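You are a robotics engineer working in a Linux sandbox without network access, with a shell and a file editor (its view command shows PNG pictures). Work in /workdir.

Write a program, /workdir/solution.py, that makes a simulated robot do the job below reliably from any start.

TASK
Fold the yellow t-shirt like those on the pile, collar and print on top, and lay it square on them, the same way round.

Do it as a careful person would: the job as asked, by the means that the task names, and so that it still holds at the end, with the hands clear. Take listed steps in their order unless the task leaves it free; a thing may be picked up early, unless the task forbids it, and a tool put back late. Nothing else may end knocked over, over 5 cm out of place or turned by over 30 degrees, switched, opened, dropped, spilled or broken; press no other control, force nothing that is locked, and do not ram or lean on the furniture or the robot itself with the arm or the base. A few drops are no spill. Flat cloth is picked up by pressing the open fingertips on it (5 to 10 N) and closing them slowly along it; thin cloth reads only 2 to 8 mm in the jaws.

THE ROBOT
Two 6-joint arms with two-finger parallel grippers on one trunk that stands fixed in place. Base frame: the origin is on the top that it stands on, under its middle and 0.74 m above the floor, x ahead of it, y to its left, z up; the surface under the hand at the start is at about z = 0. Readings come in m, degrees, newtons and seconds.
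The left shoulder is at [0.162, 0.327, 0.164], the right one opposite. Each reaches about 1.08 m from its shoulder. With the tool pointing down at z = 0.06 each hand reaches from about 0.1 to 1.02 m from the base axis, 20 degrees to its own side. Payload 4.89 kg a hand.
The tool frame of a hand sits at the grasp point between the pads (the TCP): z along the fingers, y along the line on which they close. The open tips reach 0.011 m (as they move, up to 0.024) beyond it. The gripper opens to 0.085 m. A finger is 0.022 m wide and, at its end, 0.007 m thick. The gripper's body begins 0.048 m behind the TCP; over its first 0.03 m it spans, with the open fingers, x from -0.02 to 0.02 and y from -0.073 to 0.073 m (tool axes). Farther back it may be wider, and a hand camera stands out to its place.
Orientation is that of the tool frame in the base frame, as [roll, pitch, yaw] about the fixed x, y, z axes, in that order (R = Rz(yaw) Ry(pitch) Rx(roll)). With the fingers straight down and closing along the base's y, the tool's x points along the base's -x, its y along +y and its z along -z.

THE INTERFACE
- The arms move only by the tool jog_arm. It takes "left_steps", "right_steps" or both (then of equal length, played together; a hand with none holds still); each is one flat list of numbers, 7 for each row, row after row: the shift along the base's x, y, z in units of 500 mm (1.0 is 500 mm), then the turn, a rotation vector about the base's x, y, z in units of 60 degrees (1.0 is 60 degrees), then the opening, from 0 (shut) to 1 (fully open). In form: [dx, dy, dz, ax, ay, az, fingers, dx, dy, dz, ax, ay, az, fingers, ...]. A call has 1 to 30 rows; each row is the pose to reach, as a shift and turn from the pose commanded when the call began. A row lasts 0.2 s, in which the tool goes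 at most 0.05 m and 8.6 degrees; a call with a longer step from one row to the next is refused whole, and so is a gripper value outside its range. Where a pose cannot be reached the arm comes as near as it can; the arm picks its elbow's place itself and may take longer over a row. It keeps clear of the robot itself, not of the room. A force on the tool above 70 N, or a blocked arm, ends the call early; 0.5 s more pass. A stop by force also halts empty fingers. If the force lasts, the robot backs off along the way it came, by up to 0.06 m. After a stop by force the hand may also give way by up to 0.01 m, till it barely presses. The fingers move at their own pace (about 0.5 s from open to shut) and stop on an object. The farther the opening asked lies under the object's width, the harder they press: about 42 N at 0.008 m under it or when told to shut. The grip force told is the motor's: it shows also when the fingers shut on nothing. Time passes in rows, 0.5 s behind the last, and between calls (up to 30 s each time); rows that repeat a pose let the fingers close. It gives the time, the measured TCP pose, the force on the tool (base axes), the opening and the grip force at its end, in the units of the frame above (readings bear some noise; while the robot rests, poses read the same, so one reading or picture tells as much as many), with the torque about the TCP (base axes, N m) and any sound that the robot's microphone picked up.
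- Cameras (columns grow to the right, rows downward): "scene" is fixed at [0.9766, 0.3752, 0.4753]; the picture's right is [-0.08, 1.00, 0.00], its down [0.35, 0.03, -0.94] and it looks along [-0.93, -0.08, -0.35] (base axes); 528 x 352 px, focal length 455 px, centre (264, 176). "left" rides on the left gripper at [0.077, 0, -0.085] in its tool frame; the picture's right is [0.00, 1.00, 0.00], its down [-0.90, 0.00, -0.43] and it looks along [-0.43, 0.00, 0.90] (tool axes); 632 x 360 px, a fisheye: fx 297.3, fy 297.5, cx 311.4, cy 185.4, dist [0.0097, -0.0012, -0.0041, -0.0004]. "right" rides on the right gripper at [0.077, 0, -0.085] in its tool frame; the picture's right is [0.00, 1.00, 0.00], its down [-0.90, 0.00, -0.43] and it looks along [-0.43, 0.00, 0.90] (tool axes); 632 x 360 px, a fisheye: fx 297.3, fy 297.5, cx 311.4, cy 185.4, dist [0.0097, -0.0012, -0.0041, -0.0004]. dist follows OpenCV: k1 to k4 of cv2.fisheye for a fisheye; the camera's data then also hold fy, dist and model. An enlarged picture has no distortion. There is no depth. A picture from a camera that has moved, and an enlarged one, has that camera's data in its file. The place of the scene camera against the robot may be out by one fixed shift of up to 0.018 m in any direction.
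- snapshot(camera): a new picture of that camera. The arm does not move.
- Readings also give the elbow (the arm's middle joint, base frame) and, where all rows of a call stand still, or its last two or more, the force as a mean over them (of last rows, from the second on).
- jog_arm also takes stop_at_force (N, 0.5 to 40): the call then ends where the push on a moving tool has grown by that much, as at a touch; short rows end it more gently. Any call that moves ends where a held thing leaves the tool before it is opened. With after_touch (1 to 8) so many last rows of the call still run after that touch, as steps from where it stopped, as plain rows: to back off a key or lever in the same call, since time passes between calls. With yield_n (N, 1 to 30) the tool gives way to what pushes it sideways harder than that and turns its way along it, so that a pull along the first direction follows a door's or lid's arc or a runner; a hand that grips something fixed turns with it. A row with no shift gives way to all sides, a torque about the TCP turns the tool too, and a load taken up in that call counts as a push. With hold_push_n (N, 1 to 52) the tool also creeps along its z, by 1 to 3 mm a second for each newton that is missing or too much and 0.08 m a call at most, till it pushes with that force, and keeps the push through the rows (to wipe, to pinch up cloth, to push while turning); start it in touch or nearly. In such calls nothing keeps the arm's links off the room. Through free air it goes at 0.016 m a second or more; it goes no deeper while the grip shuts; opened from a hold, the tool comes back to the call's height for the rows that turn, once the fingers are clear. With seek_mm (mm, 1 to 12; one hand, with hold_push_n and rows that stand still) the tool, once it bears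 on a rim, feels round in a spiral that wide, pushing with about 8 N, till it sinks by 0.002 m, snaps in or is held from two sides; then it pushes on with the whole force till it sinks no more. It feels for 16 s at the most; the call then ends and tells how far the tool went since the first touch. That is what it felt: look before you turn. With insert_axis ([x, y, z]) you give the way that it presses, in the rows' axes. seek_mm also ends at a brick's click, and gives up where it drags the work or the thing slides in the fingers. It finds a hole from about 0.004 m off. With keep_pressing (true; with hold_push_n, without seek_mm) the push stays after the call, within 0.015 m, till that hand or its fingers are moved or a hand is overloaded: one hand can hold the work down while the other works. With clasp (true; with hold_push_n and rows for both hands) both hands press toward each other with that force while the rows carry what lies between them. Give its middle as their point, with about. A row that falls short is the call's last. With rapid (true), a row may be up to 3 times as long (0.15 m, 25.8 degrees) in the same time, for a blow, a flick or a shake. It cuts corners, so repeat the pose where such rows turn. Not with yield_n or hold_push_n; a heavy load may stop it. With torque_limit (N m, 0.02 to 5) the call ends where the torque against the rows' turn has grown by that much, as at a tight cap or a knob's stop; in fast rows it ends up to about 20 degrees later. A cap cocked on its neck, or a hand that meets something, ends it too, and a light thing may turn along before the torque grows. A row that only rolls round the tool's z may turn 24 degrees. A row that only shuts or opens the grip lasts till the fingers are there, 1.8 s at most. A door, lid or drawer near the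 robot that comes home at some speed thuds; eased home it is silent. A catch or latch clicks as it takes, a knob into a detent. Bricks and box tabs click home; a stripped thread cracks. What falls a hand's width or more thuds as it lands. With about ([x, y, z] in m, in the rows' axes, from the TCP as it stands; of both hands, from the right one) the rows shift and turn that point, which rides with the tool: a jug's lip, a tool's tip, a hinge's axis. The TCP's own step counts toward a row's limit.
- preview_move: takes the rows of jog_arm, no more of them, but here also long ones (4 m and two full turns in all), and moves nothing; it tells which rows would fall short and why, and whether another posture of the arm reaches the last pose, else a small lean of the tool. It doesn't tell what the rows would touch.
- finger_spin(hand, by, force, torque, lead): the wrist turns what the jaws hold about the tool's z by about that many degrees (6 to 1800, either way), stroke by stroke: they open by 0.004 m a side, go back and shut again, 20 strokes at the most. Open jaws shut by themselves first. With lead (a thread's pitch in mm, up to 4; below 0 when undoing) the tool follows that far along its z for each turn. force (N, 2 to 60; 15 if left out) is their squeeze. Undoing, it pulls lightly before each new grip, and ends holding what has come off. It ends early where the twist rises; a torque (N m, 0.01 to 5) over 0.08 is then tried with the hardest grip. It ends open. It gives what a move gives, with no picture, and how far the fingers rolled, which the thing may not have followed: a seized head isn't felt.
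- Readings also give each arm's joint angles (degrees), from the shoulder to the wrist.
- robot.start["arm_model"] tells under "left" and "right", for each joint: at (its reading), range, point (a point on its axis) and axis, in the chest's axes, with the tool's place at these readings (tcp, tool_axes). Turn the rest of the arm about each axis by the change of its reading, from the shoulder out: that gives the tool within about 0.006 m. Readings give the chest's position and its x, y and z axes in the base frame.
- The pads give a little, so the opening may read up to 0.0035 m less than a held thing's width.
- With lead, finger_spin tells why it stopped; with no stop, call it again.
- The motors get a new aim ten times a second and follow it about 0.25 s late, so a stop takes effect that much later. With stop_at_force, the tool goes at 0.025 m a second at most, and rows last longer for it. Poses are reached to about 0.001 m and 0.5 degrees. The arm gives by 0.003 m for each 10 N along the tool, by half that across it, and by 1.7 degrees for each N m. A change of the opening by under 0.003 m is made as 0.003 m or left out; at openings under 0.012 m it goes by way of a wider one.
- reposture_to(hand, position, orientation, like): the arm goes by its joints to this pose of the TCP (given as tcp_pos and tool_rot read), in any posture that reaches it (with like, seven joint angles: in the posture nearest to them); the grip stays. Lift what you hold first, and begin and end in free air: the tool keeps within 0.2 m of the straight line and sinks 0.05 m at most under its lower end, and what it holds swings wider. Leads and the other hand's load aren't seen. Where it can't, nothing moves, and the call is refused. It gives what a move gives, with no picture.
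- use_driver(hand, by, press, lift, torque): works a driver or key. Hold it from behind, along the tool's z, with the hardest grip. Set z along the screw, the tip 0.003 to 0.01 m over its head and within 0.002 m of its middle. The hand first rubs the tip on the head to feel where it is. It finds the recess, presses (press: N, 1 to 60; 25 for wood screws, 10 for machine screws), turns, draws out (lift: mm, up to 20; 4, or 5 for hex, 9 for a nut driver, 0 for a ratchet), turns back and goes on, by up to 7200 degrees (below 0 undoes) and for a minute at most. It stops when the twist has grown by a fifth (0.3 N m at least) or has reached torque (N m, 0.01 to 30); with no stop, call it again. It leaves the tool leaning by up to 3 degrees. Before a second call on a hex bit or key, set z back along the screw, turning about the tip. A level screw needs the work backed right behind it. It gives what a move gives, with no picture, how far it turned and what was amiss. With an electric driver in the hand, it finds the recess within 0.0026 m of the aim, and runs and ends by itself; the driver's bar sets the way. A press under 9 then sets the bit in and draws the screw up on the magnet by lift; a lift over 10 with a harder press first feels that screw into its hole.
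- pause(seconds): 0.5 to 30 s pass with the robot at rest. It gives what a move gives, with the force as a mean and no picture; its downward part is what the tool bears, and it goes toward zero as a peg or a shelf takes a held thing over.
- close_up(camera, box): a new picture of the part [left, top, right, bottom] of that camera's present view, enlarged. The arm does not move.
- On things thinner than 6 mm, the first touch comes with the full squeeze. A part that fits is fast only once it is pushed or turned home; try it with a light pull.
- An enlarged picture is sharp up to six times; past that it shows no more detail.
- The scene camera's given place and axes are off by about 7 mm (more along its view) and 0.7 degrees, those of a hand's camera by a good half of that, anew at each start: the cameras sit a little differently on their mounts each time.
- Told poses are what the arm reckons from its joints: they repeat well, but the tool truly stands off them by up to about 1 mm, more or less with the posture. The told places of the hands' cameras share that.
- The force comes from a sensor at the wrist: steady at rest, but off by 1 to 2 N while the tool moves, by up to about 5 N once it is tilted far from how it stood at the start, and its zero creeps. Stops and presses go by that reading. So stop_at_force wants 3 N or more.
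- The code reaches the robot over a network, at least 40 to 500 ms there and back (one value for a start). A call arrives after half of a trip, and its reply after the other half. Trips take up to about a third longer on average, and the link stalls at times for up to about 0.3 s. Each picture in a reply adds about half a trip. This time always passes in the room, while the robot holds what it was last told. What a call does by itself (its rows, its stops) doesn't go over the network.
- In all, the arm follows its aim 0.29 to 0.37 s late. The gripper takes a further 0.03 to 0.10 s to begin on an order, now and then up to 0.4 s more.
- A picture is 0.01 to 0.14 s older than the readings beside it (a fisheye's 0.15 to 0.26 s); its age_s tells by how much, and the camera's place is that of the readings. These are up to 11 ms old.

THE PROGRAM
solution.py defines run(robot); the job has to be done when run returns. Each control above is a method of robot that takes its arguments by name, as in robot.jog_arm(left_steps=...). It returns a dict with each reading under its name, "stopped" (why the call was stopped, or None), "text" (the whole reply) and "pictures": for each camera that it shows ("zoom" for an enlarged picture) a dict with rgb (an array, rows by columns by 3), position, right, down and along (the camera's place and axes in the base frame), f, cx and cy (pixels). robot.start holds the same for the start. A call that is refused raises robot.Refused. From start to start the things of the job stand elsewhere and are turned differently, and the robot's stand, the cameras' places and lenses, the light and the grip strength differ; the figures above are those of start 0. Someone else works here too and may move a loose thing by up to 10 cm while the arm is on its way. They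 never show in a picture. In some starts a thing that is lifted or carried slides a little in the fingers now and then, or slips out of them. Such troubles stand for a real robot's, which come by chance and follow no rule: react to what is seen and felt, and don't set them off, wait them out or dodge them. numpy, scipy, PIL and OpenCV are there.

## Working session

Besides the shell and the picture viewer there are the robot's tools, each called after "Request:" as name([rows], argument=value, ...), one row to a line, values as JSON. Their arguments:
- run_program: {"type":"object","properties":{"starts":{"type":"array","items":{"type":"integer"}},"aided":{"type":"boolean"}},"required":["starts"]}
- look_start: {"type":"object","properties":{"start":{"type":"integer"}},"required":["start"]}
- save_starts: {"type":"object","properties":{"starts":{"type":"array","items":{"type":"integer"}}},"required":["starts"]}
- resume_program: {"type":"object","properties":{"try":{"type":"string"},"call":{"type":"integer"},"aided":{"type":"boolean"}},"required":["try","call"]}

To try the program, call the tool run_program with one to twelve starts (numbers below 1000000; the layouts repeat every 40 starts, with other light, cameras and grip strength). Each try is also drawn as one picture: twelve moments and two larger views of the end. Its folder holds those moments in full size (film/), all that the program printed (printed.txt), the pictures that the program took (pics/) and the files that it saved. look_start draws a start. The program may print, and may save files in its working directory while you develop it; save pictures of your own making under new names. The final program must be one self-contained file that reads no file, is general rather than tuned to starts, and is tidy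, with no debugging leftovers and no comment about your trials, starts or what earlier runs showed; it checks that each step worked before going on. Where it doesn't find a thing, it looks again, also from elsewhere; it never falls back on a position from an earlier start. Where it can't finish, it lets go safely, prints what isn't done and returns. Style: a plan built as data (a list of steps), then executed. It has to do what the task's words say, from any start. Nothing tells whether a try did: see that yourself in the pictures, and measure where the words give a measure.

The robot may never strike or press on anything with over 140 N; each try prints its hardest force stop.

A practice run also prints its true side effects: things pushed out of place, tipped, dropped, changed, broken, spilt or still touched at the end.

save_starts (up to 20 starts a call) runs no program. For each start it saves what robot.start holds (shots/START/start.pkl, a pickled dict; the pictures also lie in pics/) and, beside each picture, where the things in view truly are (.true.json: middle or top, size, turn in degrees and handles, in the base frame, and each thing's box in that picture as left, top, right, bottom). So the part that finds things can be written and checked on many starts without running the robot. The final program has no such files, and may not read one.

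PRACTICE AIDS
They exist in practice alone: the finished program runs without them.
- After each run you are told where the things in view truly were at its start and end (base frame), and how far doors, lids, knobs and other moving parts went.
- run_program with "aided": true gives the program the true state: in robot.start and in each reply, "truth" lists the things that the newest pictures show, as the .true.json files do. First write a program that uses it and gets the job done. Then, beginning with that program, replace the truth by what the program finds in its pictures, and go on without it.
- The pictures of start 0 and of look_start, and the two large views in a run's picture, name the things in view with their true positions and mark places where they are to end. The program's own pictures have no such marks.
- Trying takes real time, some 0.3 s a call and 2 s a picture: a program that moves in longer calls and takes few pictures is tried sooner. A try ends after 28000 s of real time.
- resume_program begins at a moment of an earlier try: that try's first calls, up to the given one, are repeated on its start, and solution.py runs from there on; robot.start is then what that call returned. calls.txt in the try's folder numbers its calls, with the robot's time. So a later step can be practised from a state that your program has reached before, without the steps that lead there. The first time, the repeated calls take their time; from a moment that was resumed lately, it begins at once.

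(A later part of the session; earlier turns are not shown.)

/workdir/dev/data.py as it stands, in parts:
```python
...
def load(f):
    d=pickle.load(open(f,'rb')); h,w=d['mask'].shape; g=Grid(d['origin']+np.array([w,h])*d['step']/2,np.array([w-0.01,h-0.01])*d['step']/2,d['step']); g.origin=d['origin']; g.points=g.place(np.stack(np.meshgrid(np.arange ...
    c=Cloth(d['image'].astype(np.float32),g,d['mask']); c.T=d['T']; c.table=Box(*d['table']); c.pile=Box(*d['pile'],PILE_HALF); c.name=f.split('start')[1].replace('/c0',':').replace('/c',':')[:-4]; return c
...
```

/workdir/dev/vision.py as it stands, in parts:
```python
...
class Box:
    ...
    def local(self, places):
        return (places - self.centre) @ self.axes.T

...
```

Request:
run_program(starts=[41,43,44,46,48,50,51,45])

```text
start 41: the program ran to its end; ended at 62 s after 33 calls; force stops 0; side effects: none; picture: runs/025_start41/film.png
truly, at the start (base frame, m): yellow painting t-shirt middle [0.43, 0.046, 0.026], its own corners (two of the hem, then the upper outer ends) [[0.412, 0.041, 0.001], [0.474, 0.016, 0.001], [0.514, 0.001, 0.005], [0.333, 0.064, 0.001]], the middle of its top edge [0.501, -0.044, 0.001], 24% lying open; folded yellow t-shirt middle [0.329, 0.319, 0.031], turned 122.0 degrees; folded yellow t-shirt middle [0.327, 0.331, 0.01], turned 119.0 degrees
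truly, at the end (base frame, m): yellow painting t-shirt middle [0.428, 0.042, 0.02], its own corners (two of the hem, then the upper outer ends) [[0.417, 0.03, 0.001], [0.468, 0.018, 0.002], [0.499, 0.013, 0.001], [0.332, 0.053, 0.005]], the middle of its top edge [0.507, -0.059, 0.008], 24% lying open; folded yellow t-shirt middle [0.329, 0.319, 0.031], turned 122.0 degrees; folded yellow t-shirt middle [0.327, 0.331, 0.01], turned 119.0 degrees

start 43: the program ran to its end; ended at 71 s after 33 calls; force stops 0; side effects: none; picture: runs/025_start43/film.png
truly, at the start (base frame, m): yellow painting t-shirt middle [0.335, -0.006, 0.026], its own corners (two of the hem, then the upper outer ends) [[0.317, -0.001, 0.001], [0.354, -0.056, 0.001], [0.379, -0.091, 0.005], [0.264, 0.063, 0.001]], the middle of its top edge [0.343, -0.121, 0.001], 24% lying open; folded yellow t-shirt middle [0.313, 0.291, 0.031], turned 122.0 degrees; folded yellow t-shirt middle [0.311, 0.302, 0.01], turned 119.0 degrees
truly, at the end (base frame, m): yellow painting t-shirt middle [0.335, -0.013, 0.021], its own corners (two of the hem, then the upper outer ends) [[0.318, -0.01, 0.001], [0.359, -0.055, 0.002], [0.382, -0.08, 0.001], [0.259, 0.05, 0.001]], the middle of its top edge [0.344, -0.141, 0.007], 24% lying open; folded yellow t-shirt middle [0.313, 0.291, 0.031], turned 122.0 degrees; folded yellow t-shirt middle [0.311, 0.302, 0.01], turned 119.0 degrees

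start 44: the program ran to its end; ended at 65 s after 33 calls; force stops 0; side effects: none; picture: runs/025_start44/film.png
truly, at the start (base frame, m): yellow painting t-shirt middle [0.406, 0.05, 0.026], its own corners (two of the hem, then the upper outer ends) [[0.387, 0.047, 0.001], [0.444, 0.013, 0.001], [0.481, -0.009, 0.005], [0.313, 0.083, 0.001]], the middle of its top edge [0.461, -0.051, 0.001], 24% lying open; folded yellow t-shirt middle [0.374, 0.312, 0.031], turned 94.0 degrees; folded yellow t-shirt middle [0.372, 0.318, 0.01], turned 91.0 degrees
truly, at the end (base frame, m): yellow painting t-shirt middle [0.404, 0.046, 0.019], its own corners (two of the hem, then the upper outer ends) [[0.387, 0.038, 0.001], [0.437, 0.02, 0.001], [0.472, 0.009, 0.001], [0.304, 0.087, 0.001]], the middle of its top edge [0.467, -0.068, 0.004], 25% lying open; folded yellow t-shirt middle [0.374, 0.312, 0.031], turned 94.0 degrees; folded yellow t-shirt middle [0.372, 0.318, 0.01], turned 91.0 degrees

start 46: the program ran to its end; ended at 79 s after 36 calls; force stops 0; side effects: none; picture: runs/025_start46/film.png
truly, at the start (base frame, m): yellow painting t-shirt middle [0.41, -0.099, 0.026], its own corners (two of the hem, then the upper outer ends) [[0.391, -0.099, 0.001], [0.444, -0.14, 0.001], [0.478, -0.165, 0.005], [0.321, -0.056, 0.001]], the middle of its top edge [0.454, -0.205, 0.001], 24% lying open; folded yellow t-shirt middle [0.455, 0.191, 0.031], turned 120.0 degrees; folded yellow t-shirt middle [0.453, 0.202, 0.01], turned 118.0 degrees
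truly, at the end (base frame, m): yellow painting t-shirt middle [0.407, -0.099, 0.02], its own corners (two of the hem, then the upper outer ends) [[0.392, -0.101, 0.001], [0.441, -0.132, 0.001], [0.469, -0.155, 0.005], [0.31, -0.055, 0.001]], the middle of its top edge [0.448, -0.225, 0.003], 24% lying open; folded yellow t-shirt middle [0.455, 0.191, 0.031], turned 120.0 degrees; folded yellow t-shirt middle [0.453, 0.202, 0.01], turned 118.0 degrees

start 48: the program ran to its end; ended at 87 s after 36 calls; force stops 0; side effects: none; picture: runs/025_start48/film.png
truly, at the start (base frame, m): yellow painting t-shirt middle [0.379, -0.089, 0.026], its own corners (two of the hem, then the upper outer ends) [[0.361, -0.093, 0.001], [0.421, -0.123, 0.001], [0.459, -0.141, 0.005], [0.284, -0.064, 0.001]], the middle of its top edge [0.442, -0.186, 0.001], 24% lying open; folded yellow t-shirt middle [0.339, 0.266, 0.031], turned 65.0 degrees; folded yellow t-shirt middle [0.345, 0.267, 0.01], turned 62.0 degrees
truly, at the end (base frame, m): yellow painting t-shirt middle [0.38, -0.092, 0.02], its own corners (two of the hem, then the upper outer ends) [[0.364, -0.097, 0.001], [0.422, -0.114, 0.001], [0.458, -0.132, 0.005], [0.278, -0.057, 0.001]], the middle of its top edge [0.448, -0.206, 0.005], 24% lying open; folded yellow t-shirt middle [0.339, 0.266, 0.031], turned 65.0 degrees; folded yellow t-shirt middle [0.345, 0.267, 0.01], turned 62.0 degrees

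start 50: the program ran to its end; ended at 72 s after 34 calls; force stops 0; side effects: none; picture: runs/025_start50/film.png
truly, at the start (base frame, m): yellow painting t-shirt middle [0.395, -0.026, 0.026], its own corners (two of the hem, then the upper outer ends) [[0.377, -0.022, 0.001], [0.419, -0.074, 0.001], [0.447, -0.106, 0.005], [0.319, 0.036, 0.001]], the middle of its top edge [0.414, -0.14, 0.001], 24% lying open; folded yellow t-shirt middle [0.321, 0.283, 0.031], turned 66.0 degrees; folded yellow t-shirt middle [0.327, 0.285, 0.01], turned 63.0 degrees
truly, at the end (base frame, m): yellow painting t-shirt middle [0.394, -0.029, 0.021], its own corners (two of the hem, then the upper outer ends) [[0.378, -0.029, 0.001], [0.413, -0.071, 0.002], [0.441, -0.091, 0.001], [0.328, 0.049, 0.001]], the middle of its top edge [0.411, -0.153, 0.01], 24% lying open; folded yellow t-shirt middle [0.321, 0.283, 0.031], turned 66.0 degrees; folded yellow t-shirt middle [0.327, 0.285, 0.01], turned 63.0 degrees

start 51: the program ran to its end; ended at 61 s after 33 calls; force stops 0; side effects: none; picture: runs/025_start51/film.png
truly, at the start (base frame, m): yellow painting t-shirt middle [0.483, -0.071, 0.026], its own corners (two of the hem, then the upper outer ends) [[0.464, -0.069, 0.001], [0.512, -0.116, 0.001], [0.542, -0.146, 0.005], [0.4, -0.017, 0.001]], the middle of its top edge [0.513, -0.182, 0.001], 24% lying open; folded yellow t-shirt middle [0.376, 0.296, 0.031], turned 92.0 degrees; folded yellow t-shirt middle [0.377, 0.304, 0.01], turned 89.0 degrees
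truly, at the end (base frame, m): yellow painting t-shirt middle [0.481, -0.067, 0.021], its own corners (two of the hem, then the upper outer ends) [[0.459, -0.064, 0.001], [0.505, -0.103, 0.001], [0.536, -0.131, 0.002], [0.427, -0.013, 0.001]], the middle of its top edge [0.51, -0.198, 0.006], 24% lying open; folded yellow t-shirt middle [0.376, 0.296, 0.031], turned 92.0 degrees; folded yellow t-shirt middle [0.377, 0.304, 0.01], turned 89.0 degrees

start 45: the program ran to its end; ended at 69 s after 34 calls; force stops 0; side effects: none; picture: runs/025_start45/film.png
truly, at the start (base frame, m): yellow painting t-shirt middle [0.386, -0.103, 0.026], its own corners (two of the hem, then the upper outer ends) [[0.368, -0.107, 0.001], [0.428, -0.135, 0.001], [0.467, -0.153, 0.005], [0.29, -0.08, 0.001]], the middle of its top edge [0.452, -0.197, 0.001], 24% lying open; folded yellow t-shirt middle [0.329, 0.267, 0.031], turned 82.0 degrees; folded yellow t-shirt middle [0.332, 0.281, 0.01], turned 79.0 degrees
truly, at the end (base frame, m): yellow painting t-shirt middle [0.385, -0.104, 0.019], its own corners (two of the hem, then the upper outer ends) [[0.369, -0.109, 0.001], [0.426, -0.13, 0.001], [0.461, -0.148, 0.001], [0.274, -0.074, 0.001]], the middle of its top edge [0.453, -0.207, 0.002], 25% lying open; folded yellow t-shirt middle [0.329, 0.267, 0.031], turned 82.0 degrees; folded yellow t-shirt middle [0.332, 0.281, 0.01], turned 79.0 degrees
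```

```bash
cd /workdir; for v in A B C D; do grep -h "^[VF] $v" runs/025_*/log.txt | sed 's/from [^t]*//' | tr '\n' ';'; echo; echo; done; grep -h Error runs/025_*/log.txt
```

```text
V A 2.4/41 2.9/41 t45.5 t42.8;V A 2.8/23 2.8/23 t32.8 t30.5;V A 2.5/22 5.3/3 t63.6 t61.3;F A a 2.5/23 5.3/3 t69.5;V A 3.2/30 2.7/28 t18.9 t16.6;V A 2.7/30 1.6/31 t54.5 t52.1;V A 2.9/34 3.2/30 t52.5 t49.9;V A 3.2/18 3.2/15 t46.4 t44.1;F A b 3.2/21 3.2/21 t49.2;V A 6.5/2 6.5/6 t20.8 t18.3;F A a 6.5/2 6.5/5 t26.8;V A 6.0/3 2.9/18 t71.3 t68.9;F A b 5.3/3 2.9/20 t78.9;V A 2.2/29 1.9/40 t39.5 t37.1;V A 2.9/31 2.9/21 t31.3 t29.0;V A 1.9/28 3.6/24 t59.7 t57.3;

V B 3.6/16 3.2/40 t19.2 t16.9;V B 2.9/41 2.4/40 t53.3 t50.9;V B 4.0/23 3.1/23 t38.6 t36.2;V B 3.2/30 2.7/31 t25.6 t23.1;V B 3.2/31 4.3/7 t61.1 t58.8;F B b 3.2/30 3.5/31 t63.7;V B 2.9/33 6.5/4 t19.2 t16.9;F B c 3.6/13 4.0/8 t30.3;V B 3.6/34 3.2/32 t59.0 t56.6;V B 8.0/2 2.9/19 t54.8 t52.4;F B c 6.4/9 3.2/7 t62.2;V B 4.0/19 7.6/2 t33.8 t31.3;F B b 4.0/20 3.6/21 t36.6;V B 2.4/20 2.4/20 t85.2 t82.6;V B 3.3/26 1.9/32 t46.0 t43.7;V B 2.9/24 2.9/23 t37.0 t34.7;

V C 4.0/14 3.2/15 t25.6 t23.5;F C c 4.0/15 3.6/11 t33.1;V C 4.8/41 2.4/8 t59.4 t56.6;F C a 4.8/41 2.4/9 t60.5;V C 2.5/23 3.7/23 t44.0 t41.8;V C 4.1/7 3.2/12 t30.7 t28.6;F C b 1.6/31 2.4/30 t33.5;V C 3.6/10 0.0/28 t35.4 t33.3;F C a 3.6/10 0.0/28 t36.5;V C 4.8/9 1.6/3 t64.6 t62.5;F C b 3.6/34 0.0/22 t67.3;V C 2.9/21 3.5/4 t19.5 t16.7;F C c 3.2/7 3.2/3 t27.6;V C 2.9/21 3.5/20 t69.0 t66.2;V C 4.8/4 4.0/8 t44.5 t42.2;F C c 3.6/5 4.0/8 t52.5;V C 4.1/8 5.2/10 t19.3 t17.1;F C a 4.1/9 5.2/10 t20.5;V C 1.9/40 4.4/7 t53.1 t50.2;F C b 1.9/40 3.0/40 t56.0;V C 2.4/31 3.6/7 t43.5 t40.5;F C a 2.4/31 3.6/7 t44.7;

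V D 1.9/24 1.9/41 t38.7 t36.2;V D 3.7/6 3.7/23 t19.9 t17.4;F D b 2.8/23 4.0/5 t27.6;V D 5.3/14 4.3/8 t49.7 t47.2;F D c 4.7/23 4.0/7 t57.9;V D 4.3/8 3.2/12 t40.1 t37.6;F D c 3.5/9 3.2/4 t47.9;V D 4.0/7 3.6/34 t43.0 t40.2;F D b 2.9/34 3.6/34 t46.6;V D 4.0/4 4.5/4 t35.3 t32.8;F D a 4.0/4 4.5/4 t41.2;V D 6.4/6 6.1/2 t75.0 t72.3;F D b 4.8/21 3.5/21 t77.8;V D 4.3/6 3.6/20 t58.8 t56.2;F D a 4.3/5 3.6/21 t64.8;V D 3.3/9 2.2/40 t26.3 t23.7;F D b 2.2/40 3.0/11 t33.7;V D 4.4/13 3.7/14 t62.8 t60.3;F D c 4.1/11 3.7/8 t70.7;V D 3.2/9 3.6/7 t19.8 t17.3;F D a 3.2/8 3.6/7 t25.8;V D 2.4/31 2.9/4 t51.1 t48.3;F D b 2.4/31 1.9/31 t53.8;
```

```bash
cd /workdir/dev; python3 - <<'E'
from data import *
for f in ('023_start48/p11.pkl','023_start94/p10.pkl'):
    d=pickle.load(open('/workdir/runs/'+f,'rb')); T=d['T']; P=Box(*d['pile'],PILE_HALF); print(T); print(P.local(np.array(T['corners'])[:,:2]),P.local(np.array(T['centre'][:2])),P.local(np.array(T['neck'][:2])),P.local(np.array(T['own_corners'])[:,:2]))
E
grep -h -A1 -E '^(side|half)' ../runs/023_start{48,94}/log.txt | grep -v '^  \[' | cut -c1-250; grep -h 'truly' ../runs/023_start48/printed.txt | cut -c1-900; cat ../runs/023_start48/pics/000_scene.json | head -c 600
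```

```text
{'name': 'yellow painting t-shirt', 'centre': [0.357, 0.254, 0.057], 'corners': [[0.209, 0.218, 0.039], [0.398, 0.133, 0.051], [0.475, 0.31, 0.073], [0.277, 0.381, 0.049]], 'top_z': 0.089, 'own_corners': [[0.288, 0.213, 0.043], [0.335, 0.322, 0.047], [0.346, 0.28, 0.048], [0.337, 0.273, 0.046]], 'lies_open': 0.33, 'neck': [0.223, 0.315, 0.033]}
[[ 0.103  0.092]
 [-0.104  0.094]
 [-0.103 -0.099]
 [ 0.107 -0.085]] [-0.018 -0.   ] [ 0.129 -0.003] [[ 0.029  0.065]
 [ 0.03  -0.054]
 [ 0.003 -0.02 ]
 [ 0.008 -0.01 ]]
{'name': 'yellow painting t-shirt', 'centre': [0.357, 0.261, 0.058], 'corners': [[0.213, 0.252, 0.052], [0.378, 0.141, 0.051], [0.478, 0.294, 0.075], [0.303, 0.397, 0.052]], 'top_z': 0.084, 'own_corners': [[0.245, 0.24, 0.044], [0.352, 0.344, 0.043], [0.307, 0.273, 0.051], [0.324, 0.281, 0.047]], 'lies_open': 0.31, 'neck': [0.241, 0.336, 0.042]}
[[ 0.102  0.085]
 [-0.097  0.091]
 [-0.101 -0.091]
 [ 0.102 -0.086]] [-0.016  0.001] [ 0.123 -0.002] [[ 0.068  0.078]
 [ 0.033 -0.067]
 [ 0.033  0.017]
 [ 0.023  0.001]]
side [-0.15  -0.149 -0.15  -0.149 -0.148 -0.208 -0.232 -0.159] [0.103 0.106 0.106 0.106 0.106 0.099 0.094 0.086]
fold 0.0 0.015
--
side [-0.092 -0.094 -0.093 -0.092 -0.09  -0.089 -0.091 -0.089] [0.103 0.107 0.107 0.108 0.106 0.099 0.104 0.099]
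fold 0.0 0.017
--
half [0.205 0.201 0.199 0.202 0.209] [0.412 0.425 0.418 0.424 0.408] [-0.1   -0.099 -0.1   -0.098 -0.096] [0.105 0.107 0.105 0.104 0.099]
--
side [-0.146 -0.154 -0.158 -0.159 -0.158 -0.2   -0.204 -0.117] [0.094 0.095 0.094 0.093 0.093 0.092 0.089 0.082]
fold 0.0 0.017
--
side [-0.088 -0.091 -0.094 -0.095 -0.096 -0.096 -0.096 -0.096] [0.094 0.095 0.094 0.093 0.094 0.093 0.09  0.084]
fold 0.0 0.016
--
half [0.209 0.205 0.203 0.203 0.204] [0.414 0.414 0.416 0.421 0.413] [-0.098 -0.098 -0.098 -0.103 -0.099] [0.093 0.095 0.097 0.098 0.096]
{"position": [1.0891, 0.0238, 0.3353], "right": [-0.1918, 0.9814, 0.0], "down": [0.1717, 0.0335, -0.9846], "along": [-0.9663, -0.1888, -0.1749], "f": 483.6, "cx": 264.0, "cy": 176.0, "age_s": 0.113}
```

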